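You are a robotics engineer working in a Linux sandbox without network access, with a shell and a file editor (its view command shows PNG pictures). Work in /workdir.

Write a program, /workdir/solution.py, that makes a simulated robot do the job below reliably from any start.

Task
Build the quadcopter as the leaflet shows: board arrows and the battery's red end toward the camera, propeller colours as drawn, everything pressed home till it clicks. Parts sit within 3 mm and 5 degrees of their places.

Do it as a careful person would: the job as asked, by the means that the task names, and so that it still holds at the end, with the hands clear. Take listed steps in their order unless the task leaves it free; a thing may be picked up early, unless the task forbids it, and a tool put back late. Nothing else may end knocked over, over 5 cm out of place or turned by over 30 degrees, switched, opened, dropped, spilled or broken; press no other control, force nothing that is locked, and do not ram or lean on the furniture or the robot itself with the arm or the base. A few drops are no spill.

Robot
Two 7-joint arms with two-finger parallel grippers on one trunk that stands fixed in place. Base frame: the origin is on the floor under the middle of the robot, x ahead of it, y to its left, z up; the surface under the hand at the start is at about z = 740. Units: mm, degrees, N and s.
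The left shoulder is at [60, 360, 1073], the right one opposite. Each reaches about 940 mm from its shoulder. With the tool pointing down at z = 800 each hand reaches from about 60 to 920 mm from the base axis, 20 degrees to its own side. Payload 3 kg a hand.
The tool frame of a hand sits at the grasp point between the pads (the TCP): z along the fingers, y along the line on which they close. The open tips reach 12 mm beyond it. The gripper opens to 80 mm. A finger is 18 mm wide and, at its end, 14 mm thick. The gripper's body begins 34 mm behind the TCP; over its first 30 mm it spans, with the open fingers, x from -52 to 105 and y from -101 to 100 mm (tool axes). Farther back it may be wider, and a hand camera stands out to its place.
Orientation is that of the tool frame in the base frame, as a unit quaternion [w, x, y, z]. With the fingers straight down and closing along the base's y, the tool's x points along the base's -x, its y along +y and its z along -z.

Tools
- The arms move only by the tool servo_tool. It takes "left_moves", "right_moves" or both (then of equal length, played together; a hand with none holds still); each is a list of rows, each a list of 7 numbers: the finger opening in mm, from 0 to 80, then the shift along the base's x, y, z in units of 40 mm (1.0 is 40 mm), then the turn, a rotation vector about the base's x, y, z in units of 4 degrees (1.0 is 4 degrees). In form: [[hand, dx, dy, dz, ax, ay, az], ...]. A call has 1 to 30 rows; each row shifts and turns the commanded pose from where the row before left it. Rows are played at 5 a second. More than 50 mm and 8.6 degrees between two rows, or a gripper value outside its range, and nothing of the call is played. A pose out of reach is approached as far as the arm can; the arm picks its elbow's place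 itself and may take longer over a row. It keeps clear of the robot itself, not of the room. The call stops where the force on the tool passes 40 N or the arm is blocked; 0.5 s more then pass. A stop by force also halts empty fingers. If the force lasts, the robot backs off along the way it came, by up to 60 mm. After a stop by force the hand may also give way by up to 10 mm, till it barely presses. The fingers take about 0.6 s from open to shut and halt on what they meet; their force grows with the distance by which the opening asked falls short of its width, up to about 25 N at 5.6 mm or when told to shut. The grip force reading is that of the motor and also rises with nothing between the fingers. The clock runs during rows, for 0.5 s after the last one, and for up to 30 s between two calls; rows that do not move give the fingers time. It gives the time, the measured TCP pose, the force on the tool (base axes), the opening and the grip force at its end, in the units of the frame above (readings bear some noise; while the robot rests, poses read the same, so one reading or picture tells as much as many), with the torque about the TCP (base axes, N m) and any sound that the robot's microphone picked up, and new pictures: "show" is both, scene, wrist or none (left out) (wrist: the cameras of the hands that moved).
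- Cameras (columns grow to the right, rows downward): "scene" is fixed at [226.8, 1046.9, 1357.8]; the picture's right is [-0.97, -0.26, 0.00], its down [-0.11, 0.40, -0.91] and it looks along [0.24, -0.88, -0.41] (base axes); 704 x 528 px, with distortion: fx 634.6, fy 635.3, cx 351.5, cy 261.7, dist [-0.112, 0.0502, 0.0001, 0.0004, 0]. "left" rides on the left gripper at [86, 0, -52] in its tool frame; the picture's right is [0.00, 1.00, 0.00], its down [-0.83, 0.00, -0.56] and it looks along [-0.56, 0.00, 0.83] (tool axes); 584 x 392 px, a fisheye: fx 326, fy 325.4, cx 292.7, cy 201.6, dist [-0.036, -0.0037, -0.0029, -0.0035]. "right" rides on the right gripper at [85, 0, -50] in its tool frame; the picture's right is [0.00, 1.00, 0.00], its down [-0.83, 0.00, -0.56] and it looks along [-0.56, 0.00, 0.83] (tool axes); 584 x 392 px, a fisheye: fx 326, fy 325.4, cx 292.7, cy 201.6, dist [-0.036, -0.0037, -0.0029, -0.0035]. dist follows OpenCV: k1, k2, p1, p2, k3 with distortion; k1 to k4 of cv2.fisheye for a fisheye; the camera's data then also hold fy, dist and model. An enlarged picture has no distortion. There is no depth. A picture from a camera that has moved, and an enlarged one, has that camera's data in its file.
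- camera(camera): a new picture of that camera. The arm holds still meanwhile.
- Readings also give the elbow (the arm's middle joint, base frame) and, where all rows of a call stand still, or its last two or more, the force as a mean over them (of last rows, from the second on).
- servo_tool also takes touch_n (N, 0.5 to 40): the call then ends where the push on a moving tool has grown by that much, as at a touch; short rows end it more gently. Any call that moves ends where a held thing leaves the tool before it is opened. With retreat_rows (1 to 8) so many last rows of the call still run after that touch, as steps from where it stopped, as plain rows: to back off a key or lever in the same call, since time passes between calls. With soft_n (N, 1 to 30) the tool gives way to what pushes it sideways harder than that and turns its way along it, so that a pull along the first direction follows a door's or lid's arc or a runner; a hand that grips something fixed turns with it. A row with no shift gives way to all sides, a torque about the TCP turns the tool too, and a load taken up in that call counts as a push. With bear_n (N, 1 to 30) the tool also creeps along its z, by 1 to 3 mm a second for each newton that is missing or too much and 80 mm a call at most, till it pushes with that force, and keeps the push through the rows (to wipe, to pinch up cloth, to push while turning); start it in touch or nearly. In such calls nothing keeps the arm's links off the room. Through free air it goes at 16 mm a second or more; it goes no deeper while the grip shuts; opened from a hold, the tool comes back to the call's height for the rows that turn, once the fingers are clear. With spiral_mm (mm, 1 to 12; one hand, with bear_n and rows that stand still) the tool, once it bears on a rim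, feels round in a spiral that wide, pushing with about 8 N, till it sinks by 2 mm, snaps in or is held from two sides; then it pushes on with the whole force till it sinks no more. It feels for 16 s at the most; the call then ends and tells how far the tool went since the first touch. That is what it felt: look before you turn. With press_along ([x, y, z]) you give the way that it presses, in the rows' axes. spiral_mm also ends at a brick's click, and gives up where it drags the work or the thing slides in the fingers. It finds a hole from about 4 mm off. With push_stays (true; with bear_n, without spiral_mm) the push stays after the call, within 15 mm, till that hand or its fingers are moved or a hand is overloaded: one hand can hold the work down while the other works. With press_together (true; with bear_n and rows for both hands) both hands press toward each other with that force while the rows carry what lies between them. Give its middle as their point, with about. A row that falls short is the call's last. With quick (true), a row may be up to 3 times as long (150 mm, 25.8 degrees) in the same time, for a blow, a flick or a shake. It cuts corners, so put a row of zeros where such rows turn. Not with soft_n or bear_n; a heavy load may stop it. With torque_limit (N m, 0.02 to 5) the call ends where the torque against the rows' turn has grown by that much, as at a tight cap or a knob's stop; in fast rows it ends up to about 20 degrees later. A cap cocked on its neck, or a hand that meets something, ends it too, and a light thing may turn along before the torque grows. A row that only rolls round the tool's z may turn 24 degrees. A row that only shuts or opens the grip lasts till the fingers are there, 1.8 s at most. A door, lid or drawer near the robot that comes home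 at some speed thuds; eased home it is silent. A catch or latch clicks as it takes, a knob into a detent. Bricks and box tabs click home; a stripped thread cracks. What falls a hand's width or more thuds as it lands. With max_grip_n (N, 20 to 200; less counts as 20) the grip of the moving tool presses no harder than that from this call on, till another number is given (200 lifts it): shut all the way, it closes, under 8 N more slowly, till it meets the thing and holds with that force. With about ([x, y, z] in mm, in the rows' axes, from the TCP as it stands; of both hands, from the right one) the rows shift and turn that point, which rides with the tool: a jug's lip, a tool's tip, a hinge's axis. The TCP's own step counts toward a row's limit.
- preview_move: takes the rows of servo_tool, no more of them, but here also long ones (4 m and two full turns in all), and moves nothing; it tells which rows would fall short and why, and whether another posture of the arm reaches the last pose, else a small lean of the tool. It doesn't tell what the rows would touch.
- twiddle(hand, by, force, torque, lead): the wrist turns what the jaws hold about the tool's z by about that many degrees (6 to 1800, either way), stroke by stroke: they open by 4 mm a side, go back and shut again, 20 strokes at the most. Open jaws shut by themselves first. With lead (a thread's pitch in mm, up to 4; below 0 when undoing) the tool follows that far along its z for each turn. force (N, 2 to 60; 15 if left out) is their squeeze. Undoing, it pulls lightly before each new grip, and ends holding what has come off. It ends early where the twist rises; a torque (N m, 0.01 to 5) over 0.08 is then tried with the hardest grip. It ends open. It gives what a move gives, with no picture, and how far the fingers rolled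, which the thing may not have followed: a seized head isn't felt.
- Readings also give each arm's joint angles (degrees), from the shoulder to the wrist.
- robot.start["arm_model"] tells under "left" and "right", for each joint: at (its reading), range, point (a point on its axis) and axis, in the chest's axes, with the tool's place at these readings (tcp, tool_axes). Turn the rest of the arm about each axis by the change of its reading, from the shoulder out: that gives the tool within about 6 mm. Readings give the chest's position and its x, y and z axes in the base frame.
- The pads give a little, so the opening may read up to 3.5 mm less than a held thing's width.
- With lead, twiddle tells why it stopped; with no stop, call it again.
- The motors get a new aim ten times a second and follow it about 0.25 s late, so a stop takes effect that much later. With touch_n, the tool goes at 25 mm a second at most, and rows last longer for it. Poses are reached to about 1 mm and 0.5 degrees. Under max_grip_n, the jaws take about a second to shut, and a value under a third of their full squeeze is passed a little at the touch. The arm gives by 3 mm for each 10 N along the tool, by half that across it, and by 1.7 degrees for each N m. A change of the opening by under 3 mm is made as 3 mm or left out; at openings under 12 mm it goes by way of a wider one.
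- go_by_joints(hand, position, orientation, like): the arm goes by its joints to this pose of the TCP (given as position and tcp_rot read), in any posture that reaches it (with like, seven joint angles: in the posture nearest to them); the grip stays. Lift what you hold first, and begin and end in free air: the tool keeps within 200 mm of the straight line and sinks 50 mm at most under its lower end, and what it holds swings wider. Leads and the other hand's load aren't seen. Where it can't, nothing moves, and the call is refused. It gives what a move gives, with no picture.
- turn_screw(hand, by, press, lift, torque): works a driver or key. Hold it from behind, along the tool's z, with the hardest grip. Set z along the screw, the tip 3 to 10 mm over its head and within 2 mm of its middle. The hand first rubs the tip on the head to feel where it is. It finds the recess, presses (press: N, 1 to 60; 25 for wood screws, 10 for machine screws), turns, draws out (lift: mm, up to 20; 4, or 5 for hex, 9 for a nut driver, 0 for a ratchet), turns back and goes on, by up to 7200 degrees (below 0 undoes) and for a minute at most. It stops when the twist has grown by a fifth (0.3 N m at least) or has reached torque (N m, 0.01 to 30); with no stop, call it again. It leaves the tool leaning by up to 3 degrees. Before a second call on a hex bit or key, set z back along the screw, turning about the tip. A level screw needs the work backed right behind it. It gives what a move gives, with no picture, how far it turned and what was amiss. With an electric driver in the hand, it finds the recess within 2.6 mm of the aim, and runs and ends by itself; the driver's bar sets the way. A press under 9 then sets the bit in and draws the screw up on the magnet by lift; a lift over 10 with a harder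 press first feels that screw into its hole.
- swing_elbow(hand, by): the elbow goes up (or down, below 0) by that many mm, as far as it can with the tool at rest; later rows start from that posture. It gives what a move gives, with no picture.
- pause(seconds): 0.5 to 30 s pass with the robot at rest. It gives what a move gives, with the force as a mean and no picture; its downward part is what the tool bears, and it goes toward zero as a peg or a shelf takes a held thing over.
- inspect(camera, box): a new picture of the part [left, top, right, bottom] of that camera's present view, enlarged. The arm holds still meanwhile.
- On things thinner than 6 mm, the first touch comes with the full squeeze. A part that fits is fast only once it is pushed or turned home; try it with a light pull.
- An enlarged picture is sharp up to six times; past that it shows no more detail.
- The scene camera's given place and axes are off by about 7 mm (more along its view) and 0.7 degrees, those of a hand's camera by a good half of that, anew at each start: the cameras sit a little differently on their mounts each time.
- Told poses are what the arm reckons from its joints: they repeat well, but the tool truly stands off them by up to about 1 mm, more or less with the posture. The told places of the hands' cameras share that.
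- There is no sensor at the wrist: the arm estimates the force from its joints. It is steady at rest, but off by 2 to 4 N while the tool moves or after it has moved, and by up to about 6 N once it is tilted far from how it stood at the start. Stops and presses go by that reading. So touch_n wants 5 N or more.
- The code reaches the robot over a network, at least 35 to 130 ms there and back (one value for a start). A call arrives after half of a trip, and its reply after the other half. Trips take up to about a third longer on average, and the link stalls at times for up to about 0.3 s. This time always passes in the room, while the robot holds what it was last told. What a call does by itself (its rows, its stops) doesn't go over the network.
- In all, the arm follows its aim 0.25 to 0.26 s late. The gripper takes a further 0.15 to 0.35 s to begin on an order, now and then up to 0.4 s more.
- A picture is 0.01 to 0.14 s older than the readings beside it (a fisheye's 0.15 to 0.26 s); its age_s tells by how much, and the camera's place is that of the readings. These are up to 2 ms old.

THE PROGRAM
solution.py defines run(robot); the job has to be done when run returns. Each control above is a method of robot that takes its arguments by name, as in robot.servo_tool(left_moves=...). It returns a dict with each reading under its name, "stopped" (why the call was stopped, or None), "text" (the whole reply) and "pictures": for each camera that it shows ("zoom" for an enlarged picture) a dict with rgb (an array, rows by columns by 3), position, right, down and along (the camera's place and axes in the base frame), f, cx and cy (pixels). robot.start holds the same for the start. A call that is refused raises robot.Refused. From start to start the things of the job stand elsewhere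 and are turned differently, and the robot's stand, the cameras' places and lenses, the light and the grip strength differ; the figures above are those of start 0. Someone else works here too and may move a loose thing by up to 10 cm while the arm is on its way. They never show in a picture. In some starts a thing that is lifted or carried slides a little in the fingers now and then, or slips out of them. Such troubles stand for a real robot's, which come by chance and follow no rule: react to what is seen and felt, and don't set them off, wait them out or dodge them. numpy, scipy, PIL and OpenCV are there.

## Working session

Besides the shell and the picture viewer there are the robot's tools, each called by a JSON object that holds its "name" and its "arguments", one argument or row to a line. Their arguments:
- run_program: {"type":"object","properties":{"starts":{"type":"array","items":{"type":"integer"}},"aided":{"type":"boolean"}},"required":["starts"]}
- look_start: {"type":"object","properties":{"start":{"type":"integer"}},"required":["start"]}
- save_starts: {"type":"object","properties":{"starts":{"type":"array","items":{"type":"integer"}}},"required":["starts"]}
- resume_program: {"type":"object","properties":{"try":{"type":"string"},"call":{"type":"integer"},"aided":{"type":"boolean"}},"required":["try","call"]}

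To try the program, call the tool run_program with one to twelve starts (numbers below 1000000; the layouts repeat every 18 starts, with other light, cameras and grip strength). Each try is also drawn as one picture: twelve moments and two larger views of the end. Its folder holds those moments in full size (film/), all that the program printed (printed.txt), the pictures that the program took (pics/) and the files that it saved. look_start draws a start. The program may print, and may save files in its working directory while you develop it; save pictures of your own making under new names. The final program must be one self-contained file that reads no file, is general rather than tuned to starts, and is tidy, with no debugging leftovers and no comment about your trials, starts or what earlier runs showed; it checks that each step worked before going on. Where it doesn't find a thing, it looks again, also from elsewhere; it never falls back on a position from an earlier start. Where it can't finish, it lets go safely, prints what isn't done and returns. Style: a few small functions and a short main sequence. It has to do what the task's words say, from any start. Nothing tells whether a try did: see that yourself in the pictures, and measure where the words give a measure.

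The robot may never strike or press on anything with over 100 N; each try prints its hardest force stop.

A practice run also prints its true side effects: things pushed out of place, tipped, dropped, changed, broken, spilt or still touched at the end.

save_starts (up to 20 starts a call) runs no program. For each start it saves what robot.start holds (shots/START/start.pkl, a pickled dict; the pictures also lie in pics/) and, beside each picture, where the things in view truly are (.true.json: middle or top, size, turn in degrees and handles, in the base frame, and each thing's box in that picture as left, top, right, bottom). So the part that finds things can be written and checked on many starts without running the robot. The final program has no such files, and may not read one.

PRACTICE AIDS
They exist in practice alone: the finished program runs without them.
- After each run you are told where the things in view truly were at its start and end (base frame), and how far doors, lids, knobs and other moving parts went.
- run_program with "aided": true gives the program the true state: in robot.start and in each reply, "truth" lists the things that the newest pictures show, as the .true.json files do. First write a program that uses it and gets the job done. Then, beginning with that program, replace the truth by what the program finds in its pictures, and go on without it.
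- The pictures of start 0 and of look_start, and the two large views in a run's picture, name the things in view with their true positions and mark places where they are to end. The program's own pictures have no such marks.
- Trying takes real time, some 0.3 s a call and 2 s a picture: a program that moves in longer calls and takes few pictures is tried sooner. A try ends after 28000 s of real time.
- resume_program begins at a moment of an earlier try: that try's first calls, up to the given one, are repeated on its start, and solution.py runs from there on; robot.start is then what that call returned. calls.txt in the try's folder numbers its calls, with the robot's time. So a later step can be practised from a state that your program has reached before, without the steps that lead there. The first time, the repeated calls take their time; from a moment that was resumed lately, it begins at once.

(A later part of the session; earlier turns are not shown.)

```bash
cd /workdir/dev; cat p3_vision.py p4_arm.py
```

```text
# ---------------------------------------------------------------- pictures and fitting shapes to them

class View:
    """A picture with its lens, the camera's pose, the (shape, pose) pairs known to stand in the way, and how
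    well edges show in it as against a usual camera."""

    def __init__(self, rgb, lens, T, blockers=(), clarity=1.0):
        self.rgb, self.lens, self.T, self.blockers, self.clarity = rgb, lens, T, list(blockers), clarity
        self.eye = T[:3, 3]

    def project(self, points):
        q, lens = (np.asarray(points, float) - self.eye) @ self.T[:3, :3], self.lens
        if lens.get("model") == "fisheye":
            off_axis = np.hypot(q[..., :1], q[..., 1:2]) + 1e-9
            theta = np.minimum(np.arctan2(off_axis, q[..., 2:]), 1.25)
            flat = q[..., :2] / off_axis * theta * np.polyval([*lens["dist"][::-1], 1], theta ** 2)
        else:
            flat = q[..., :2] / np.maximum(q[..., 2:], 1e-3)
        return flat * [lens["f"], lens.get("fy", lens["f"])] + [lens["cx"], lens["cy"]]

    def inside(self, pixels, margin=2):
        return np.all((pixels >= margin) & (pixels < np.array(self.rgb.shape[1::-1]) - margin - 1), axis=-1)

    def scale(self, point):
        """Pixels per mm at a point."""
        ray = point - self.eye
        return self.lens["f"] / max(ray @ self.T[:3, 2], 0.5 * np.linalg.norm(ray))

    def sample(self, points, blur=0.0):
        pixels = self.project(points).astype(np.float32)
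        rgb = cv2.GaussianBlur(self.rgb, (0, 0), blur) if blur > 0.3 else self.rgb
        return cv2.remap(rgb, pixels[..., 0], pixels[..., 1], cv2.INTER_LINEAR, borderMode=cv2.BORDER_REPLICATE)

    def hidden(self, points):
        hidden = ~self.inside(self.project(points))
        for shape, T in self.blockers:
            hidden |= shape.hides(apply(inv(T), points), apply(inv(T), self.eye))
        return hidden

    def edges(self, shape, T):
        """The shape's edge points that show here: places, pixels, normals in the picture and weights."""
        found = shape.visible(apply(inv(T), self.eye))
        found = found[~self.hidden(apply(T, shape.points[found]))]
        points, tangents = apply(T, shape.points[found]), shape.tangents[found] @ T[:3, :3].T
        pixels = self.project(points)
        along = unit(self.project(points + 0.1 * tangents) - pixels)
        seen_length = np.linalg.norm(np.cross(tangents, unit(points - self.eye)), axis=1)
        return points, pixels, along[:, ::-1] * [-1, 1], shape.weights[found] * seen_length


def tones(rgb, blur):
    """Colours on a scale on which dark things have as much contrast as light ones."""
    return np.log(cv2.GaussianBlur(rgb.astype(np.float32), (0, 0), blur) + 30)


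def edge_offsets(image, pixels, normals, span):
    """How far along each normal the best edge lies (pixels), and how strong it is (0 to 1)."""
    step = max(0.5, span / 10)
    offsets = np.arange(-np.ceil(span / step) - 2, np.ceil(span / step) + 3) * step
    grid = (pixels[:, None] + offsets[:, None] * normals[:, None]).astype(np.float32)
    profile = cv2.remap(image, grid[..., 0], grid[..., 1], cv2.INTER_CUBIC, borderMode=cv2.BORDER_REPLICATE)
    slope = np.linalg.norm(profile[:, 2:] - profile[:, :-2], axis=2) / step / 2
    before, here, after = slope[:, :-2], slope[:, 1:-1], slope[:, 2:]
    strength = np.where((here > before) & (here >= after), here ** 2 / (here ** 2 + 0.035 ** 2), 0)
    best = np.argmax(strength * np.sqrt(here) * np.exp(-2 * (offsets[2:-2] / span) ** 2), 1)
    a, b, c, strength = (v[np.arange(len(best)), best] for v in (before, here, after, strength))
    return offsets[2:-2][best] + step * np.clip((a - c) / (2 * (a - 2 * b + c) - 1e-9), -1, 1), strength


def refine(views, shape, start, slack, spans=(2.0, 1.2, 0.7, 0.4)):
    """Fits a shape's pose to the edges in the views.  slack tells how far it may be from the start (mm along
    and degrees about the base's axes).  Gives the pose and the share of the shape's edges that were found."""
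    scaled = np.kron(np.eye(2), start[:3, :3]) / np.r_[slack[:3], np.radians(slack[3:])][:, None]
    T, stiffness = start, scaled.T @ scaled
    for span in spans:
        reach = [max(span * view.scale(apply(T, shape.middle)), 1.5) for view in views]
        images = [tones(view.rgb, max(0.7, r / 6)) for view, r in zip(views, reach)]
        for _ in range(2):
            rows, hits, total = [], 0.0, 1e-9
            for view, image, r in zip(views, images, reach):
                points, pixels, normals, weights = view.edges(shape, T)
                if len(points) < 10:
                    continue
                offsets, strength = edge_offsets(image, pixels, normals, r)
                nudged = [apply(T @ twist(1e-3 * e) @ inv(T), points) for e in np.eye(6)]
                slopes = np.stack([np.sum((view.project(p) - pixels) * normals, 1) for p in nudged], 1) * 1e3
                rows.append(np.c_[slopes / r, offsets / r, weights * strength])
                hits += np.sum(weights * strength * (np.abs(offsets) < 0.6 * r))
                total += weights.sum() * view.clarity
            if not rows:
                return T, 0.0
            slopes, offsets, weights = np.split(np.vstack(rows), [6, 7], axis=1)
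            step = np.zeros(6)
            for width in (1.0, 0.7, 0.5, 0.5):
                weighted = (slopes * weights / (1 + ((offsets - slopes @ step[:, None]) / width) ** 2) ** 2).T
                step = np.linalg.solve(weighted @ slopes + stiffness,
                                       weighted @ offsets[:, 0] - stiffness @ untwist(inv(start) @ T))
            T = T @ twist(step)
    return T, hits / total


def facing_axes(view, point):
    """Right, down and ahead for the camera turned toward a point."""
    along = unit(point - view.eye)
    right = unit(np.cross(view.T[:3, 1], along))
    return np.c_[right, np.cross(along, right), along]


def matcher(view, shape, centre, size, shifts, detail):
    """A function that tells for a pose near the centre how well the shape's edges match the picture after each
    of the shifts.  It works on a small undistorted view that holds the edges' directions as doubled angles."""
    T = shift(view.eye)
    T[:3, :3] = facing_axes(view, centre)
    aimed = View(None, dict(f=detail * np.linalg.norm(centre - view.eye), cx=0, cy=0), T)
    moves = np.round(aimed.project(centre + shifts)).astype(int)
    half, margin = int(size * detail) + 4, np.abs(moves).max()
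    grid = np.stack(np.meshgrid(*[np.arange(-half - margin, half + margin + 1) / detail] * 2), -1)
    image = tones(view.sample(centre + grid @ T[:3, :2].T, blur=0.4 * view.scale(centre) / detail), 0.8)
    dx, dy = (cv2.Sobel(image, cv2.CV_32F, *order) / 8 for order in ((1, 0), (0, 1)))
    xx, yy, xy = (np.sum(product, 2) for product in (dx * dx, dy * dy, dx * dy))
    field = np.float32(np.dstack([xx - yy, 2 * xy]) / (xx + yy + 0.08 ** 2)[..., None])
    index, turn = (moves + margin) @ [1, 2 * margin + 1], np.arctan2(*(T[:3, 0] @ view.T[:3, :2])[::-1])

    def match(guess):
        points, _, normals, weights = view.edges(shape, guess)
        cells = np.clip(np.round(aimed.project(points)).astype(int) + half, 0, 2 * half)
        doubled = 2 * (np.arctan2(normals[:, 1], normals[:, 0]) - turn)
        template = np.zeros((2 * half + 1, 2 * half + 1, 2), np.float32)
        np.add.at(template, (cells[:, 1], cells[:, 0]), weights[:, None] * np.c_[np.cos(doubled), np.sin(doubled)])
        return cv2.matchTemplate(field, template, cv2.TM_CCORR).take(index) / (6 * shape.radius)

    return match


def search(views, shape, guesses, reach, detail=2.0, level=True, depth=0):
    """Slides each guessed pose to where its edges match the pictures best: by up to reach mm (level, or else across
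    the first view's line of sight) and by up to depth along that line.  Gives (score, pose) pairs, the best first."""
    centres = np.array([apply(T, shape.middle) for T in guesses])
    centre, found = centres.mean(0), []
    axes, steps = facing_axes(views[0], centre), np.arange(-reach, reach + 0.1, 1 / detail)
    shifts = np.stack(np.meshgrid(steps, steps, np.arange(-depth, depth + 0.1, 1.5 / detail)), -1).reshape(-1, 3) @ axes.T
    shifts -= level * np.outer(shifts[:, 2] / axes[2, 2], axes[:, 2])
    size = 1.15 * shape.radius + np.linalg.norm(centres - centre, axis=1).max()
    matchers = [matcher(view, shape, centre, size, shifts, detail) for view in views]
    for T in guesses:
        scores = sum(match(T) for match in matchers) / len(views)
        found.append((scores.max(), shift(shifts[scores.argmax()]) @ T))
    return sorted(found, key=lambda match: -match[0])


def slack_of(kind):
    """How loosely a part's resting pose is known: it lies level, except for the aerial."""
    return [3, 3, 1, 2, 2, 3] if kind is AERIAL else [3, 3, 0.4, 0.2, 0.2, 3]


def turned(T, shape, yaws):
    """The pose turned about the upright through the shape's middle."""
    middle = apply(T, shape.middle)
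    return [pose(*middle, yaw) @ shift(-middle) @ T for yaw in yaws]


def locate(view, shape, guesses, reach, slack, level=True, detail=2.0):
    """The best fit from any of the guesses: (pose, support)."""
    matches = search([view], shape, guesses, reach, detail, level)[:2]
    return max([(guesses[0], 0.0)] + [refine([view], shape, T, slack) for _, T in matches], key=lambda fit: fit[1])


def facing_right(view, kind, T):
    """Above 0 where the arrow or the red end shows on top as this pose has it, below 0 where it should and doesn't."""
    if not kind.light or angle(T[:3, 2], view.eye - T[:3, 3]) > 75:
        return 0.0
    marks = apply(T, [kind.light, np.multiply(kind.light, [-1, 1, 1])])
    if view.hidden(np.vstack(marks)).any():
        return 0.0
    red, green, blue = np.float32(view.sample(marks)).T
    tone = np.clip((green - blue + 4) / (np.abs(red - blue) + 4), 0.2, 1) if kind is BATTERY else green + 10
    return np.tanh(2 * np.log(tone[:, 0].mean() / tone[:, 1].mean())) - 0.5


def identify(view, kind, spot, reach, like=None, shape=None, rests=None):
    """The likeliest (pose, support) of a part at rest whose coloured patch shows near a spot, turned any way or
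    roughly like a given pose."""
    shape, best = shape or kind.shape, (None, 0.0)
    for rank, rest in enumerate(rests or kind.rests):
        patch = apply(rest, kind.patch[:3])
        place = view.eye + (spot - view.eye) * (TABLE + patch[2] - view.eye[2]) / (spot - view.eye)[2]
        yaws = np.arange(0, (*kind.turns, 360)[1] if kind is not AERIAL else 360, 7.5)
        if like is not None:
            turn = like[:2, :3] @ rest[:2, :3].T
            yaws = heading([turn[0, 0] + turn[1, 1], turn[1, 0] - turn[0, 1]]) + np.arange(-15, 16, 5)
        matches = search([view], shape, [pose(*place, yaw) @ shift(-patch) @ rest for yaw in yaws],
                         reach, np.clip(36 / shape.radius, 0.4, 2))
        for _ in range(4):
            if matches and matches[0][0] > 0.1:
                start = matches[0][1]
                T, support = refine([view], shape, start, slack_of(kind), np.geomspace(1.5 + shape.radius / 40, 0.45, 4))
                best = max(best, (T, support - 0.3 * (facing_right(view, kind, T) < 0) - 0.02 * rank), key=lambda fit: fit[1])
                matches = [match for match in matches if angle(match[1][:3, 1], start[:3, 1]) > 40 and match[0] > 0.6 * matches[0][0]]
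        if best[1] > 0.74:
            break
    return best


def attitudes(kind, step):
    """Poses that cover all the ways in which a part may be turned about its middle."""
    period = (*kind.turns, 360)[1]
    for pitch in range(0, 181, step):
        spins = np.linspace(0, period, max(1, round(period * np.sin(np.radians(pitch)) / step)), endpoint=False)
        for yaw, spin in itertools.product(range(0, 360, step), spins):
            yield pose(yaw=yaw, pitch=pitch) @ pose(yaw=spin) @ shift(-kind.shape.middle)


def recognise(views, kind, spot):
    """The likeliest (pose, support) of a part that may lie any way up and on top of something, near the first
    view's line of sight to a spot."""
    shape, fits = kind.shape, []
    size, ray = shape.radius, spot - views[0].eye
    spot = spot + ray * 10 / ray[2]
    matches = search(views[:1], shape, [shift(spot) @ T for T in attitudes(kind, 15)], kind.patch[3] + 8, 18 / size, False)
    matches = search(views, shape, [T for _, T in matches[:200]], size / 8, 18 / size, False, 30)
    while matches and len(fits) < 14:
        start = T = matches[0][1]
        for _ in range(3):
            T = refine(views, shape, T, [5, 5, 5, 10, 10, 10], np.geomspace(1.5 + size / 12, 0.6, 4))[0]
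        support = np.mean([refine([view], shape, T, [0.5] * 6, (0.8, 0.45))[1] for view in views])
        length = sum(view.edges(shape, T)[3].sum() for view in views)
        fits.append(((support - 0.4 + 0.15 * sum(facing_right(view, kind, T) for view in views)) * length, T, support))
        matches = [match for match in matches if np.linalg.norm(untwist(inv(start) @ match[1])[3:]) > 0.4]
    if DEBUG: print('; '.join(f'{m:.0f} {s:.2f} {desc(T)[3:].round()}' for m, T, s in fits))  #dev
    return max(fits, key=lambda fit: fit[0])[1:]


# ---------------------------------------------------------------- colours

CORNER, EXTENT = np.array([150, -900]), (1100, 1700)      # the stretch of the room that is mapped
CELLS = np.dstack([*(np.mgrid[:EXTENT[0]:2, :EXTENT[1]:2] + CORNER[:, None, None] + 0.5),
                   np.full(np.divide(EXTENT, 2).astype(int), TABLE + 12)])
ANY, MAT = (-99, 999), (60, 79, 65)
# The ranges of hue, saturation and brightness against the surroundings.
COLOURS = dict(red=[(-15, 15), (0.3, 1), ANY], orange=[(15, 42), (0.6, 1), ANY], yellow=[(42, 70), (0.35, 1), ANY],
               green=[(85, 128), (0.38, 1), ANY], blue=[(188, 216), (0.45, 1), ANY], purple=[(240, 310), (0.12, 1), ANY],
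               black=[ANY, (0, 0.12), (0, 0.9)], white=[ANY, (0, 0.22), (1.25, 99)], mat=[(100, 170), (0.12, 0.4), ANY],
               wood=[(24, 46), (0.33, 0.68), ANY], slate=[(190, 218), (0.2, 0.5), ANY], navy=[(218, 250), (0.45, 1), ANY])


class Chart:
    """A picture laid flat on the table in cells of 2 mm, its colours set right by the green of the mat."""

    def __init__(self, view):
        coarse = CELLS[::5, ::5]
        hidden = view.hidden(coarse.reshape(-1, 3)).reshape(coarse.shape[:2]).astype(np.uint8)
        self.shown = cv2.resize(cv2.dilate(hidden, np.ones((3, 3))), CELLS.shape[1::-1]) == 0
        self.steep = angle(view.eye - CELLS, UP) < 50
        rgb = view.sample(CELLS, 0.6).astype(np.float32)
        mat = rgb[self.shown & (np.hypot(CELLS[..., 0] - 600, CELLS[..., 1]) < 330)]
        mat = np.vstack([mat[(mat[:, 1] > 1.05 * mat[:, 0]) & (mat[:, 1] > 1.02 * mat[:, 2])], MAT])
        hue, saturation, self.value = cv2.split(cv2.cvtColor(rgb * np.float32(MAT / np.median(mat, 0)), cv2.COLOR_RGB2HSV))
        surroundings = cv2.medianBlur(np.clip(self.value, 1, 255).astype(np.uint8), 91)
        self.features = (hue + 40) % 360 - 40, saturation, self.value / surroundings

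    def mask(self, colour):
        return self.shown & np.all([(f >= low) & (f <= high) for f, (low, high) in zip(self.features, COLOURS[colour])], 0)

    def spots(self, kind):
        """Where patches of this kind's colour and size lie on or near the mat, the clearest first."""
        mask, size = np.float32(self.mask(kind.colour)), kind.patch[3]
        heat = cv2.GaussianBlur(mask, (0, 0), size / 2) - 1.5 * cv2.GaussianBlur(mask, (0, 0), size * 1.1)
        heat *= self.steep & (cv2.blur(np.float32(self.mask("mat")), (131, 131)) > 0.06)
        least = max(0.15 if kind is CAMERA else 0.025, 0.4 * heat.max())
        peaks = (heat >= cv2.dilate(heat, np.ones((2 * size + 1,) * 2))) & (heat > least)
        return CELLS[peaks][np.argsort(-heat[peaks])]


def stretches(mask, size):
    """The parts of a mask that have room for a square of this size (mm)."""
    return cv2.morphologyEx(np.uint8(mask), cv2.MORPH_OPEN, np.ones((size // 4 * 2 + 1,) * 2)) > 0


def read_ground(charts):
    """From all charts: the bare mat, the heights of the peg boards and of what stands round the mat (leaflets
    lean back, all else is upright), and the y values taken up by a wall."""
    mat = stretches(np.any([chart.mask("mat") for chart in charts], 0), 16)
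    rim = max(cv2.findContours(np.uint8(mat), cv2.RETR_EXTERNAL, cv2.CHAIN_APPROX_SIMPLE)[0], key=cv2.contourArea)
    inner = cv2.fillConvexPoly(np.zeros(mat.shape, np.uint8), np.int32(cv2.boxPoints(cv2.minAreaRect(rim))), 1) > 0
    table = [stretches(cv2.medianBlur(np.uint8(chart.mask("mat") | chart.mask("wood") | chart.mask("slate")), 7), 44)
             for chart in charts]
    shown = np.any([chart.shown for chart in charts], 0)
    boards = inner & ~mat & (cv2.dilate(np.uint8(stretches(inner & ~mat, 76)), np.ones((17, 17))) > 0)
    upright = stretches(shown & np.all([chart.mask("navy") | ~chart.shown for chart in charts], 0), 50)
    labels = cv2.connectedComponents(np.uint8(stretches(~np.any(table, 0) & ~mat & ~boards & (CELLS[..., 0] > 520), 110)))[1]
    leaning = np.isin(labels, labels[-1]) & (labels > 0)
    wall = leaning[190:330].all(0)
    heights = 2.75 * np.cumsum(leaning, 0) + 12 * (leaning | boards) + 320 * (upright | wall)
    heights = cv2.resize(np.float32(np.minimum(heights, 320)), EXTENT[::-1], interpolation=cv2.INTER_NEAREST)
    return mat, TABLE + heights, CELLS[0, wall, 1]


# ---------------------------------------------------------------- the arms

GIVE = 0.6                # mm by which the aim runs ahead of a pressing hand for each newton
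TOOL = pose(pitch=180)    # A hand's pose is that of its TCP with z up the fingers and x away from the camera.


def camera_pose(picture):
    T = shift(picture["position"])
    T[:3, :3] = Rotation.from_matrix(np.c_[picture["right"], picture["down"], picture["along"]]).as_matrix()
    return T


class Linkage:
    """The geometry of an arm: what it can reach, and how its joints follow the hand."""

    def __init__(self, start, side):
        model, chest = start["arm_model"][side], np.array(start["chest position"])
        self.sign, self.zero, self.range = 1 if side == "left" else -1, np.array(model["at"]), np.array(model["range"])
        self.pivots, self.axes = model["point"] + chest, unit(np.array(model["axis"]))
        self.tcp = shift(model["tcp"] + chest)
        self.tcp[:3, :3] = np.transpose(model["tool_axes"])
        self.shoulder, self.rest = self.pivots[0], pose(430, 380 * self.sign, 1130)
        self.upper, self.fore = np.linalg.norm(self.pivots[[3, 4]] - self.pivots[[0, 3]], axis=1)

    def posture(self, T):
        """With the elbow up: the reach to spare, the wrist's bend and roll, and the places of wrist and elbow."""
        up = T[:3, 2]
        knuckle = T[:3, 3] + 207 * up
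        forearm = unit((knuckle - self.shoulder) * [1, 1, 0])
        for _ in range(5):
            out = unit(forearm - up * (forearm @ up))
            wrist = knuckle - 88 * out
            span = np.linalg.norm(wrist - self.shoulder)
            ahead = (wrist - self.shoulder) / span
            over = unit([0, 0, 1] - ahead * ahead[2])
            dip = np.arccos(min((self.fore ** 2 + span ** 2 - self.upper ** 2) / (2 * self.fore * span), 1))
            forearm = ahead * np.cos(dip + 0.211) - over * np.sin(dip + 0.211)
        elbow = wrist - self.fore * (ahead * np.cos(dip) - over * np.sin(dip))
        bend = angle(forearm, -up) * np.sign(out[:2] @ ahead[:2])
        roll = self.sign * np.degrees(np.arctan2(np.cross(out, T[:3, 0]) @ up, out @ T[:3, 0]))
        return self.upper + self.fore - span, bend, (roll + 225) % 360 - 225, wrist, elbow

    def ease(self, T):
        """How far the pose is inside the arm's limits and clear of the other, parked hand; below 0 it is not."""
        spare, bend, roll, _, _ = self.posture(T)
        apart = np.linalg.norm(apply(T, 207 * UP)[:2] - self.rest[:2, 3] * [1, -1])
        crossing = min(apart - 220, 0.6 * T[0, 3] + self.sign * T[1, 3])
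        return min(spare - 2, 470 - spare, crossing, 3 * min(bend - 11, 150 - bend, 111 - roll, roll + 201))

    def coordinates(self, T):
        """x, y, z, yaw, pitch and roll, the yaw counted the way round that the wrist can go."""
        yaw, roll, pitch = Rotation.from_matrix(T[:3, :3]).as_euler("ZXY", degrees=True)
        _, _, turn, wrist, _ = self.posture(T)
        near = heading(wrist - self.shoulder) + self.sign * turn
        return np.array([*T[:3, 3], near + (yaw - near + 180) % 360 - 180, pitch, roll])

    def between(self, a, b, stride, turn=7.0):
        a, b = self.coordinates(a), self.coordinates(b)
        count = int(max(np.linalg.norm((b - a)[:3]) / stride, np.abs(b - a)[3:].sum() / turn)) + 1
        return [pose(*(a + (b - a) * k / count)) for k in range(1, count + 1)]

    def skeleton(self, joints):
        """The hand's pose, the elbow's place and the Jacobian (m, radians) at these joint angles."""
        T, pivots, axes = np.eye(4), [], []
        for pivot, axis, turn in zip(self.pivots, self.axes, np.radians(joints - self.zero)):
            pivots.append(apply(T, pivot))
            axes.append(T[:3, :3] @ axis)
            T = T @ shift(pivot) @ twist([0, 0, 0, *axis * turn]) @ shift(-pivot)
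        T = T @ self.tcp @ TOOL
        return T, pivots[3], np.c_[np.cross(axes, T[:3, 3] - pivots) / 1000, axes].T

    def follow(self, joints, goal, swing=0.0):
        """The joint angles after a short step to a pose, and after a swing of the elbow by a few degrees."""
        for wish in (swing, 0):
            T, _, jacobian = self.skeleton(joints)
            free = np.radians([0, 0, wish, 0, 0, 0, 0])
            error = np.r_[(goal - T)[:3, 3] / 1000, untwist(goal @ inv(T))[3:]] - jacobian @ free
            step = free + jacobian.T @ np.linalg.solve(jacobian @ jacobian.T + 1e-4 * np.eye(6), error)
            joints = np.clip(joints + np.degrees(step), *self.range.T)
        return joints

    def safe_steps(self, joints, path, room):
        """How many of the poses it can follow before the elbow strays, or passes the room that it has to its
        side, or a joint nears its stop."""
        for count, T in enumerate(path):
            joints = self.follow(joints, T)
            elbow = self.skeleton(joints)[1]
            if (self.sign * elbow[1] > room or np.linalg.norm(elbow - self.posture(T)[4]) > 170
                    or np.min((joints[:, None] - self.range) * [1, -1]) < 1.5):
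                return count
        return len(path)

    def swings(self, joints, T):
        """Series of postures that swing the elbow farther and farther while the hand stays at its pose."""
        for swing in (-8, 8):
            series = [joints]
            for _ in range(9):
                series = series + [reduce(lambda q, _: self.follow(q, T, swing), range(3), series[-1])]
                yield series[1:]


class Arm(Linkage):
    """One arm of the robot: where it is, where it was told to be, and its camera."""

    def __init__(self, robot, side):
        super().__init__(robot.start, side)
        self.robot, self.side, self.sounds = robot, side, ""
        self.read(robot.start)
        self.aim, self.opening, self.strained, self.room = self.T, 80.0, False, 405.0
        self.lens = {key: value for key, value in robot.start["pictures"][side].items() if key != "rgb"}
        self.mount, self.correction = inv(self.T) @ camera_pose(self.lens), np.eye(4)
        self.calibrated, self.clarity = False, 0.82

    def read(self, reply):
        self.T = shift(reply[self.side + "_position"])
        self.T[:3, :3] = Rotation.from_quat(np.roll(reply[self.side + "_tcp_rot"], -1)).as_matrix() @ TOOL[:3, :3]
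        self.width, self.joints = reply[self.side + "_grip_width"], np.array(reply[self.side + "_joint angles"])
        self.force = np.array(reply[self.side + "_wrist_force"])  #dev
        self.sounds += str(reply.get("heard") or "")

    def play(self, path, opening=None, **limits):
        """Goes through the poses, one row each.  Tells whether nothing stopped it."""
        self.opening = self.opening if opening is None else min(float(opening), 80.0)
        while path:
            path = self.between(self.aim, path[0], 46, 8.4)[:-1] + path
            poses, path = [self.aim] + path[:30], path[30:]
            rows = [[self.opening, *((b - a)[:3, 3] / 40).tolist(), *(np.degrees(untwist(b @ inv(a))[3:]) / 4).tolist()]
                    for a, b in zip(poses, poses[1:])]
            reply = self.robot.servo_tool(**{self.side + "_moves": rows}, **limits)
            self.read(reply)
            miss, moved = untwist(inv(poses[-1]) @ self.T), np.any(np.abs(rows)[:, 1:] > 1e-6)
            tell(self, reply, miss, limits)  #dev
            if reply["stopped"] or "bear_n" in limits:
                self.aim, self.strained = self.T, "bear_n" in limits
                return False
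            trust = 0 if limits or not moved else 1 if self.strained or np.linalg.norm(miss[:3]) > 4 else 0.35
            self.aim, self.strained = poses[-1] @ twist(trust * miss), self.strained and not moved
        return True

    def move(self, *goals, stride=40.0, **options):
        """Goes through the poses in straight lines, and comes to rest."""
        path = [self.aim]
        for goal in goals:
            path += self.between(path[-1], goal, stride)
        return self.play(path[1:] + path[-1:], **options)

    def settle(self, goal):
        """Goes to a pose nearby, and once more while it stands off sideways."""
        for _ in range(3):
            if not self.move(goal, stride=15, **({"touch_n": 9} if goal[2, 3] < self.T[2, 3] - 3 else {})):
                return False
            if np.linalg.norm((self.T - goal)[:2, 3]) < 0.5:
                break
        return True

    def grip(self, opening):
        self.move(opening=opening)

    def press(self, force):
        """Presses down.  The push leans toward the shoulder, because the loaded arm strays outward."""
        way = unit(0.3 * unit((self.shoulder - self.T[:3, 3]) * [1, 1, 0]) - [0, 0, 1])
        if force <= 30:
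            self.play([self.aim] * 7, bear_n=force, press_along=way.tolist())
            self.aim = shift(GIVE * force * way) @ self.T
        else:
            self.move(pose(z=1) @ self.T, stride=6)
            self.move(shift(17 * way) @ self.aim, stride=0.6, touch_n=force)

    def bear(self, force=8, slide=(0, 0)):
        """Bears down lightly, which takes a held part past a rub, or slides what lies under the hand along."""
        path = self.between(self.aim, pose(*slide) @ self.aim, 2)
        self.play([self.aim] * 6 + path, bear_n=force, press_along=[0, 0, -1])

    def feel(self):
        """Feels round in a small spiral for the hole that the held part has missed."""
        self.play([self.aim] * 3, bear_n=7, spiral_mm=3, press_along=[0, 0, -1])

    def clicked(self):
        """Whether something has snapped in, and not popped out again, since the sounds were last cleared."""
        return self.sounds.rfind("snap") > self.sounds.rfind("pop")

    def swing(self, series):
        """Swings the elbow through a series of postures."""
        position, turn = self.T[:3, 3].tolist(), np.roll(Rotation.from_matrix((self.T @ TOOL)[:3, :3]).as_quat(), 1).tolist()
        try:
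            for joints in series[::-2][::-1]:
                self.read(self.robot.go_by_joints(hand=self.side, position=position, orientation=turn, like=joints.tolist()))
                trace("swing", self.side, joints, self.joints, self.T[:3, 3] - position)  #dev
        except self.robot.Refused as refusal:
            trace("swing refused", refusal)  #dev
            self.read(self.robot.swing_elbow(hand=self.side, by=300))
        self.aim = self.T

    def view(self, blockers=()):
        """The camera's view as it stands, without a picture."""
        return View(np.zeros((392, 584, 3), np.uint8), self.lens, self.T @ self.mount @ self.correction, blockers)

    def picture(self, points=None, blockers=()):
        """A new picture; with points, enlarged to show just them."""
        if points is None:
            picture = self.robot.camera(camera=self.side)["pictures"][self.side]
        else:
            pixels = np.clip(self.view().project(points), 0, [584, 392])
            middle = np.clip((pixels.min(0) + pixels.max(0)) / 2, 35, [549, 357])
            half = np.maximum(np.ptp(pixels, axis=0) / 2, 35)
            box = np.r_[np.maximum(middle - half, 0), np.minimum(middle + half, [584, 392])]
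            picture = self.robot.inspect(camera=self.side, box=[int(v) for v in box])["pictures"]["zoom"]
        told = camera_pose(picture)
        self.T = told @ inv(self.mount)
        return View(picture["rgb"], picture, told @ self.correction, [(hand_shape(self.width), self.T), *blockers], self.clarity)

    def facing(self, point, yaw, pitch, distance):
        """The pose from which the camera looks straight at a point."""
        T = pose(yaw=yaw, pitch=pitch)
        return shift(point - apply(T @ self.mount, [0, 0, distance])) @ T
```

```bash
cd /workdir/dev; cat p5_room.py p6_plan.py
```

```text
# ---------------------------------------------------------------- keeping clear of things

def sheet(x, y, z, step=4.0):
    """Points on a box given by its (low, high) ranges: its underside and its four sides."""
    axes = [np.linspace(low, high, int((high - low) / step) + 2) for low, high in (x, y, z)]
    grid = np.stack(np.meshgrid(*axes), -1).reshape(-1, 3)
    return grid[np.isin(grid[:, 0], x) | np.isin(grid[:, 1], y) | (grid[:, 2] == z[0])]


FINGER = np.vstack([sheet((-9, 9), (0, 15), (-9, 6), 3), sheet((-6.5, 6.5), (0, 15), (-12, -11), 3),
                    sheet((-11, 11), (4, 22), (8, 14)), sheet((-12, 12), (0, 29), (20, 30))])
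BODY = np.vstack([sheet((-22, 22), (-104, 104), (31, 40), 8), sheet((-34, 34), (-106, 106), (55, 110), 14),
                  sheet((24, 55), (-17, 17), (38, 78), 8), sheet((-92, -72), (-17, 17), (31, 40), 8),
                  sheet((-108, -30), (-17, 17), (46, 76), 8), sheet((-50, 50), (-85, 85), (110, 160), 25),
                  sheet((-55, 55), (-55, 55), (160, 290), 28)])
PLAY = 11    # how much wider than a part the fingers open
JOINT = lathe([(35, -50), (55, -28), (62, 0)], corners=10)


def hand_points(opening):
    finger = FINGER + [0, opening / 2, 0]
    return np.vstack([finger, finger * [1, -1, 1], BODY])


def arm_points(arm, T, *riders):
    """Points on the forearm, and those that ride on the hand, for a pose of the hand."""
    wrist, elbow = arm.posture(T)[3:]
    return np.vstack([apply(T, np.vstack(riders))] + [JOINT + wrist + (elbow - wrist) * k for k in (0, 0.2, 0.4)])


class Relief:
    """The height of whatever stands on the table, in cells of 1 mm, and the (arm, pose) pairs that went wrong."""

    def __init__(self, ground, solids, flops):
        heights = np.full(EXTENT, TABLE, np.float32)
        for solid in sorted(solids, key=lambda solid: solid[:, 2].max()):
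            footprint = cv2.convexHull(np.round(solid[:, 1::-1] - CORNER[::-1]).astype(np.int32))
            cv2.fillConvexPoly(heights, footprint, float(solid[:, 2].max()))
        heights = np.maximum(heights, ground)
        self.heights = {margin: cv2.dilate(heights, np.ones((2 * margin + 1,) * 2, np.uint8)) for margin in (1, 6)}
        self.flops, self.costs = flops, {}

    def under(self, points, margin=1):
        cells = np.clip(np.round(points[..., :2] - CORNER).astype(int), 0, np.array(EXTENT) - 1)
        return self.heights[margin][cells[..., 0], cells[..., 1]]

    def clearance(self, points, margin=1):
        """How far the points could sink before one of them comes within the margin of something."""
        return np.min(points[:, 2] - self.under(points, margin))

    def cost(self, arm, T, width):
        """How awkward a pose of the hand round something so wide is; infinite where the arm can't take it."""
        key = arm.side, width, *np.round(T[:3] * [50, 50, 50, 2]).ravel()
        if key not in self.costs:
            self.costs[key], ease = np.inf, min(arm.ease(T), arm.ease(pose(z=50) @ T))
            points = arm_points(arm, T, hand_points(width), hand_points(min(width + PLAY, 80))) if ease > 0 else None
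            if ease > 0 and self.clearance(points) > 0.2:
                flops = sum(other is arm and np.linalg.norm(untwist(inv(flop) @ T) * [1, 1, 0.3, 60, 60, 60]) < 30
                            for other, flop in self.flops)
                self.costs[key] = (lean_cost(T) + max(0, 30 - ease) + 12 * (self.clearance(points, 6) < 0.2)
                                   + 0.04 * abs(arm.posture(T)[2] + 45) + 100 * flops)
        return self.costs[key]


def lean_cost(T):
    return 0.03 * np.degrees(np.arccos(min(T[2, 2], 1))) ** 2


def solids_at(shape, T):
    return [apply(T, solid) for solid in shape.solids + shape.lines]


def assembly(parts):
    """The shape of the frame with these (kind, seat) pairs on it."""
    return Shape(FRAME.shape.solids + [apply(seat, solid) for kind, seat in parts for solid in kind.shape.solids],
                 FRAME.shape.lines + [apply(seat, line) for kind, seat in parts for line in kind.shape.lines], 1.5)


class Piece:
    """A loose part and where it lies; rests holds its way of lying where that is none of the usual ones."""

    def __init__(self, kind, T, rests=None):
        self.kind, self.T, self.rests = kind, T, rests


class Bench:
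    """What is known of the table: the frame with the parts in it, the loose pieces, and what else stands there."""

    def __init__(self, arms):
        self.arms, self.frame, self.built = arms, None, FRAME.shape
        self.fitted, self.loose, self.held, self.tried, self.pressed = [], [], None, None, True
        self.mat, self.ground, self.flops, self.examined = None, TABLE, [], []

    def steps(self):
        """The leaflet's steps that are still to do, each with its open (kind, seat) pairs."""
        done = [(kind, *seat[:3, 3].round()) for kind, seat in self.fitted]
        steps = [[(kind, seat) for kind, seat in step if (kind, *seat[:3, 3].round()) not in done] for step in STEPS]
        return [step for step in steps if step]

    def missing(self, kind):
        wanted = sum(other is kind for step in self.steps() for other, _ in step)
        return wanted - sum(piece.kind is kind for piece in self.loose)

    def record(self, fitted):
        """Notes which parts sit in the frame; one that was just added is still to be pressed home."""
        self.pressed, self.fitted, self.built = len(fitted) < len(self.fitted), fitted, assembly(fitted)
        self.tried, self.flops = None, []

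    def clicked(self):
        return any(arm.clicked() for arm in self.arms)

    def relief(self, without=None):
        solids = [] if self.frame is None else solids_at(self.built, self.frame)
        for piece in self.loose:
            solids += solids_at(piece.kind.shape, piece.T) if piece is not without else []
        return Relief(self.ground, solids, self.flops)

    def covers(self, point):
        """Whether the frame stands over this point of the table."""
        below = apply(inv(self.frame), [point]) * [1, 1, 0]
        return self.built.hides(below, below[0] + 500 * UP)[0]

    def claimed(self, point, colour):
        """Whether a known part that shows this colour lies at this point."""
        known = [(piece.kind, piece.T) for piece in self.loose] + [(kind, self.frame @ T) for kind, T in self.fitted]
        return any(np.linalg.norm((apply(T, kind.patch[:3]) - point)[:2]) < kind.patch[3] + 8
                   for kind, T in known if colour in (kind.colour, "black", "white"))


# ---------------------------------------------------------------- planning grasps and ways

TILTS = (0, 12, -12, 21, -21, 27, -27, 33, 40)


class Grasp:
    """An arm's hold on a piece: the hand's pose in the piece's own frame (G), and the width between the pads."""

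    def __init__(self, arm, piece, G, width):
        self.arm, self.piece, self.G, self.width = arm, piece, G, width

    def cost(self, relief, T):
        return relief.cost(self.arm, T @ self.G, self.width)

    def load(self):
        """The piece's corners in the hand's frame."""
        return apply(inv(self.G), self.piece.kind.shape.points)


def grasps(arms, piece, holds, skew=0, lift=0, aside=0):
    """The ways to take a piece by these holds, the upright ones first.  With a skew the fingers close at a slant,
    with a lift they take it higher up, and aside moves them off its middle."""
    for tilt, (point, line, width, tip), side in itertools.product(TILTS, holds, (1, -1)):
        line, drop = side * piece.T[:3, :3] @ line, 9 * np.abs(pose(pitch=tilt)[2, :3]).sum()
        span = (width + 18 * np.sin(np.radians(abs(skew)))) / np.cos(np.radians(skew))
        if abs(line[2]) < 0.7 and span < 74:
            hold = pose(*apply(piece.T, point), heading(line) - 90, roll=np.degrees(np.arcsin(line[2])))
            near = apply(inv(hold) @ piece.T, piece.kind.shape.points)
            heights = near[np.linalg.norm(near[:, :2], axis=1) < width / 2 + 20, 2]
            rise = max(0, heights.min() + tip + drop, heights.max() - 28) + lift
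            if not lift or rise - drop < min(heights.max() - 3.5, width / 6):
                hand = hold @ pose(aside, 0, rise, skew, tilt) @ pose(z=3)
                yield from (Grasp(arm, piece, inv(piece.T) @ hand, span) for arm in arms)


def cheapest(options, count):
    """The first few of some (cost, ...) tuples, without those that can't be done."""
    return sorted((option for option in options if option[0] < np.inf), key=lambda option: option[0])[:count]


def any_grasps(bench, relief, piece):
    """(cost, grasp) pairs for just moving a piece; in a tight place, poorer ones."""
    for skew, lift, aside in [(0, 0, 0), (0, 3, 0), (0, 0, 5), (12, 0, 0), (0, 7, 0), (0, 3, 5), (24, 0, 0), (12, 3, 5),
                              (0, 12, 0), (24, 3, 0), (24, 7, 0)]:
        options = cheapest(((grasp.cost(relief, piece.T) + extra, grasp)
                            for holds, extra in ((piece.kind.holds, 0), (piece.kind.spare, 25))
                            for turn, offset in itertools.product({skew, -skew}, {aside, -aside})
                            for grasp in grasps(bench.arms, piece, holds, turn, lift, offset)), 80)
        if options:
            break
    return options


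def best_turn(bench, relief, grasp, seat):
    """The cost and the seat, turned the way that suits the hand best.  A propeller may point anywhere."""
    kind, options = grasp.piece.kind, [(np.inf, seat)]
    for turn in range(0, 360, 20) if kind in (ORANGE, BLUE) else kind.turns:
        T = bench.frame @ seat @ pose(yaw=turn)
        if kind not in (ORANGE, BLUE) or relief.clearance(apply(T, [(52, 0, 4), (-52, 0, 4)])) > 0:
            options.append((grasp.cost(relief, T) + 30 * (turn not in kind.turns), seat @ pose(yaw=turn)))
    return min(options, key=lambda option: option[0])


def plan_direct(bench, piece, seat):
    """The cheapest (cost, grasp, seat) that brings a piece to its seat in one go."""
    relief, best = bench.relief(piece), (np.inf, None, None)
    for grasp in grasps(bench.arms, piece, piece.kind.holds):
        if lean_cost(piece.T @ grasp.G) < best[0] and grasp.cost(relief, piece.T) < best[0]:
            cost, turned = best_turn(bench, relief, grasp, seat)
            best = min(best, (cost + grasp.cost(relief, piece.T), grasp, turned), key=lambda option: option[0])
    return best


def free_spots(bench, relief, radius):
    """Bare places on the mat, those that both hands reach best first."""
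    spots = sorted(itertools.product(range(380, 740, 30), range(-330, 340, 30)), key=lambda s: np.hypot(s[0] - 480, s[1]))
    disc = np.vstack([ring(r, TABLE + 1) for r in np.linspace(0, radius, 9)])
    return [spot for spot in spots if relief.clearance(disc + [*spot, 0], 6) > 0
            and np.mean(bench.mat[tuple(np.int32((disc[:, :2] + spot - CORNER).T / 2))]) > 0.9]


def laid_at(piece, spot, yaw):
    """The piece's pose when it is moved to a spot on the table and turned."""
    middle, floor = apply(piece.T, piece.kind.shape.middle), apply(piece.T, piece.kind.shape.corners)[:, 2].min()
    return pose(*spot, TABLE, yaw) @ pose(*-middle[:2], -floor) @ piece.T


def plan_relay(bench, piece, seat):
    """The cheapest (cost, grasp, pose) that puts a piece down where it can then be taken for its seat."""
    relief, kind, best = bench.relief(piece), piece.kind, (np.inf, None, None)
    firsts = any_grasps(bench, relief, piece)[:10]
    seconds = cheapest(((best_turn(bench, relief, grasp, seat)[0], grasp) for grasp in grasps(bench.arms, piece, kind.holds)), 10)
    for count, spot in enumerate(free_spots(bench, relief, kind.shape.radius + 18) if firsts and seconds else []):
        for yaw in range(0, 360, 30):
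            T = laid_at(piece, spot, yaw)
            onward = min(cost + grasp.cost(relief, T) for cost, grasp in seconds) + 20
            if onward < best[0]:
                best = min(best, *((onward + cost + grasp.cost(relief, T), grasp, T) for cost, grasp in firsts),
                           key=lambda option: option[0])
        if count > 3 and best[0] < np.inf:
            break
    return best


def plan_righting(bench, piece):
    """The cheapest (cost, grasp, pose) that lets a tipped piece fall back into its usual way of lying, or else
    onto a side from which that can be done."""
    relief, kind, swings, plans = bench.relief(piece), piece.kind, [], []
    for cost, grasp in any_grasps(bench, relief, piece):
        load, fingers = grasp.load(), hand_points(grasp.width + PLAY)
        for hand in (pose(pitch=tilt) for tilt in range(-72, 91, 3)):
            lean, low = kind.lean(hand @ inv(grasp.G)), apply(hand, load)[:, 2].min()
            fall = max(0, low - apply(hand, fingers)[:, 2].min() + 4) if hand[2, 2] < 0.9 else 0
            outcome = 0.7 * lean if lean < kind.topple else 130 + abs(lean - 86)
            swings.append((0.3 * cost + 0.05 * lean_cost(hand) + outcome + 2 * fall, grasp, pose(z=TABLE + fall - low) @ hand))
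    spots = [(spot, crowded) for crowded, margin in ((0, 45), (6, 30), (12, 12))
             for spot in free_spots(bench, relief, kind.shape.radius + margin)[:16:2]]
    for cost, grasp, hand in cheapest(swings, 8):
        for (spot, crowded), yaw in itertools.product(spots, range(0, 360, 30)):
            T = pose(*spot, 0, yaw) @ hand
            rise = max(0, 0.5 - relief.clearance(apply(T, hand_points(grasp.width + PLAY)), 6))
            extra = relief.cost(grasp.arm, pose(z=rise) @ T, grasp.width) - lean_cost(T)
            plans.append((cost + crowded + rise + 0.5 * extra, grasp, pose(z=rise) @ T @ inv(grasp.G)))
    return min(plans + [(np.inf, None, None)], key=lambda plan: plan[0])


def plan_press(bench, kind, seat):
    """The cheapest (cost, arm, pose of the hand) in which the finger tips stand on a fitted part."""
    relief, top, options = bench.relief(), apply(bench.frame @ seat, [0, 0, kind.top]), []
    for arm, tilt, yaw in itertools.product(bench.arms, TILTS[:5], range(0, 360, 15)):
        T = pose(*top, heading(bench.frame[:3, 0]) + yaw, tilt) @ pose(-5 * np.sign(tilt), 0, 12)
        detour = np.linalg.norm((T - arm.T)[:3, 3]) / 10 + np.linalg.norm(untwist(inv(T) @ arm.T)[3:]) * 15
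        options.append((relief.cost(arm, pose(z=2) @ T, 12) + lean_cost(T) + detour, arm, T))
    return min(options, key=lambda option: option[0])


def plan_nudge(bench, piece):
    """The cheapest (cost, arm, start, end) of a level push with shut fingers that brings a piece into the open."""
    relief, points, options = bench.relief(piece), apply(piece.T, piece.kind.shape.points), [(np.inf, None, None, None)]
    middle = apply(piece.T, piece.kind.shape.middle)
    disc = np.vstack([ring(piece.kind.shape.radius + margin, 0) for margin in (-10, 5, 20, 35)]) + middle
    for way in ring(1, 0, corners=16):
        crowd = (100 * np.mean(relief.under(disc + 30 * way) > TABLE) + np.linalg.norm((middle + 30 * way)[:2] - [520, 0]) / 4
                 + 400 * np.mean([relief.under(points + step * way) > points[:, 2] + 1 for step in (6, 14, 22, 30)]))
        band = points[np.abs((points - middle) @ np.cross(UP, way)) < 9]
        start = middle + (np.min((band - middle) @ way) - 22) * way
        for yaw, tilt in itertools.product(range(0, 360, 90), TILTS[:7]):
            path = [pose(*(start + step * way)[:2], points[:, 2].min() + 14, heading(way) + yaw, tilt) for step in (0, 14, 28, 42)]
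            rise = max(0, 1.5 - min(relief.clearance(apply(T, hand_points(PLAY))) for T in path))
            bite, ends = np.ptp(points[:, 2]) - rise - 2, [pose(z=rise) @ T for T in path[::3]]
            options += [(crowd + sum(relief.cost(arm, T, 0) for T in ends) / 2 - 5 * min(bite, 10), arm, *ends)
                        for arm in bench.arms if bite > 3.5]
    return min(options, key=lambda option: option[0])


def way_over(arm, relief, stops, riders, gap):
    """Poses in short steps through the stops, raised where need be to stay the gap over everything."""
    path = stops[:1] + [T for a, b in zip(stops, stops[1:]) for T in arm.between(a, b, 11, 2.8)]
    clouds = [arm_points(arm, T, *riders) for T in path]
    room = np.array([max(relief.clearance(cloud, 6), relief.clearance(cloud) - 50) for cloud in clouds])
    room = np.minimum(room, [cloud[:, 2].min() - TABLE - 24 for cloud in clouds])
    level, index = np.array([T[2, 3] for T in path]), np.arange(len(path))
    apart = np.maximum(np.abs(index - index[:, None]) - 2, 0)
    heights = np.max(np.minimum(level + np.maximum(gap - room, 0), 1200) - 9 * apart, 1)
    return [shift([0, 0, max(0, high - low)]) @ T for T, high, low in zip(path, heights, level)]


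def walk(arm, path, opening):
    """Follows a path in free air.  Where the elbow would stray too far it is swung back first, or else the
    arm feels its way."""
    for lead in (4, 3, 2, 1, 0):
        count = arm.safe_steps(arm.joints, path, arm.room)
        if count == len(path):
            return arm.play(path, opening)
        if not arm.play(path[:max(count - lead, 0)], opening):
            return False
        path = path[max(count - lead, 0):]
        series = max(arm.swings(arm.joints, arm.aim), key=lambda series: (
            arm.safe_steps(series[-1], [arm.aim] + path, arm.room - 10), -abs(series[-1][2])))
        if arm.safe_steps(series[-1], [arm.aim] + path, arm.room) > arm.safe_steps(arm.joints, path, arm.room) + 1:
            trace("walk", arm.side, count, len(path), len(series), desc(arm.aim), arm.joints, series[-1])  #dev
            arm.swing(series)
    trace("UNSAFE", arm.side, arm.safe_steps(arm.joints, path, arm.room), arm.safe_steps(arm.joints, path, 999), len(path), desc(arm.aim), desc(path[-1]), arm.joints)  #dev
    cramped = arm.safe_steps(arm.joints, path, arm.room) < arm.safe_steps(arm.joints, path, np.inf)
    return arm.play(path, opening, **({"touch_n": 15} if cramped else {}))


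def travel(arm, relief, goal, load=None, opening=None):
    """Brings the hand to a pose in free air, low with a load."""
    riders = [hand_points(max(arm.width, opening or 0))] + ([] if load is None else [load])
    gap, pace, ways = (25, 3, []) if load is None else (12, 2, [])
    for pull in (0, 0.3, 0.6):
        inner = [pose(*pull * ([440, 60 * arm.sign] - T[:2, 3])) @ T for T in (arm.aim, goal) if pull]
        path = way_over(arm, relief, [arm.aim, *inner, goal], riders, gap)
        ways.append((max(T[2, 3] for T in path) + 80 * pull - 20 * min(0, *map(arm.ease, path)), path))
    path = min(ways, key=lambda way: way[0])[1]
    path = arm.between(arm.aim, path[0], 11 * pace) + path[pace::pace] + path[-1:] + arm.between(path[-1], goal, 11 * pace)
    if not walk(arm, path + [goal], opening):
        raise Astray("the hand was stopped on its way", arm.T[:3, 3])
    if 4 < np.linalg.norm((arm.T - goal)[:3, 3]) < 25:
        arm.move(goal, stride=10)
    if np.linalg.norm(untwist(inv(goal) @ arm.T) * [1, 1, 1, 60, 60, 60]) > 15:
        relief.flops.append((arm, goal))
        raise Astray("the hand does not get there", goal[:3, 3])
```

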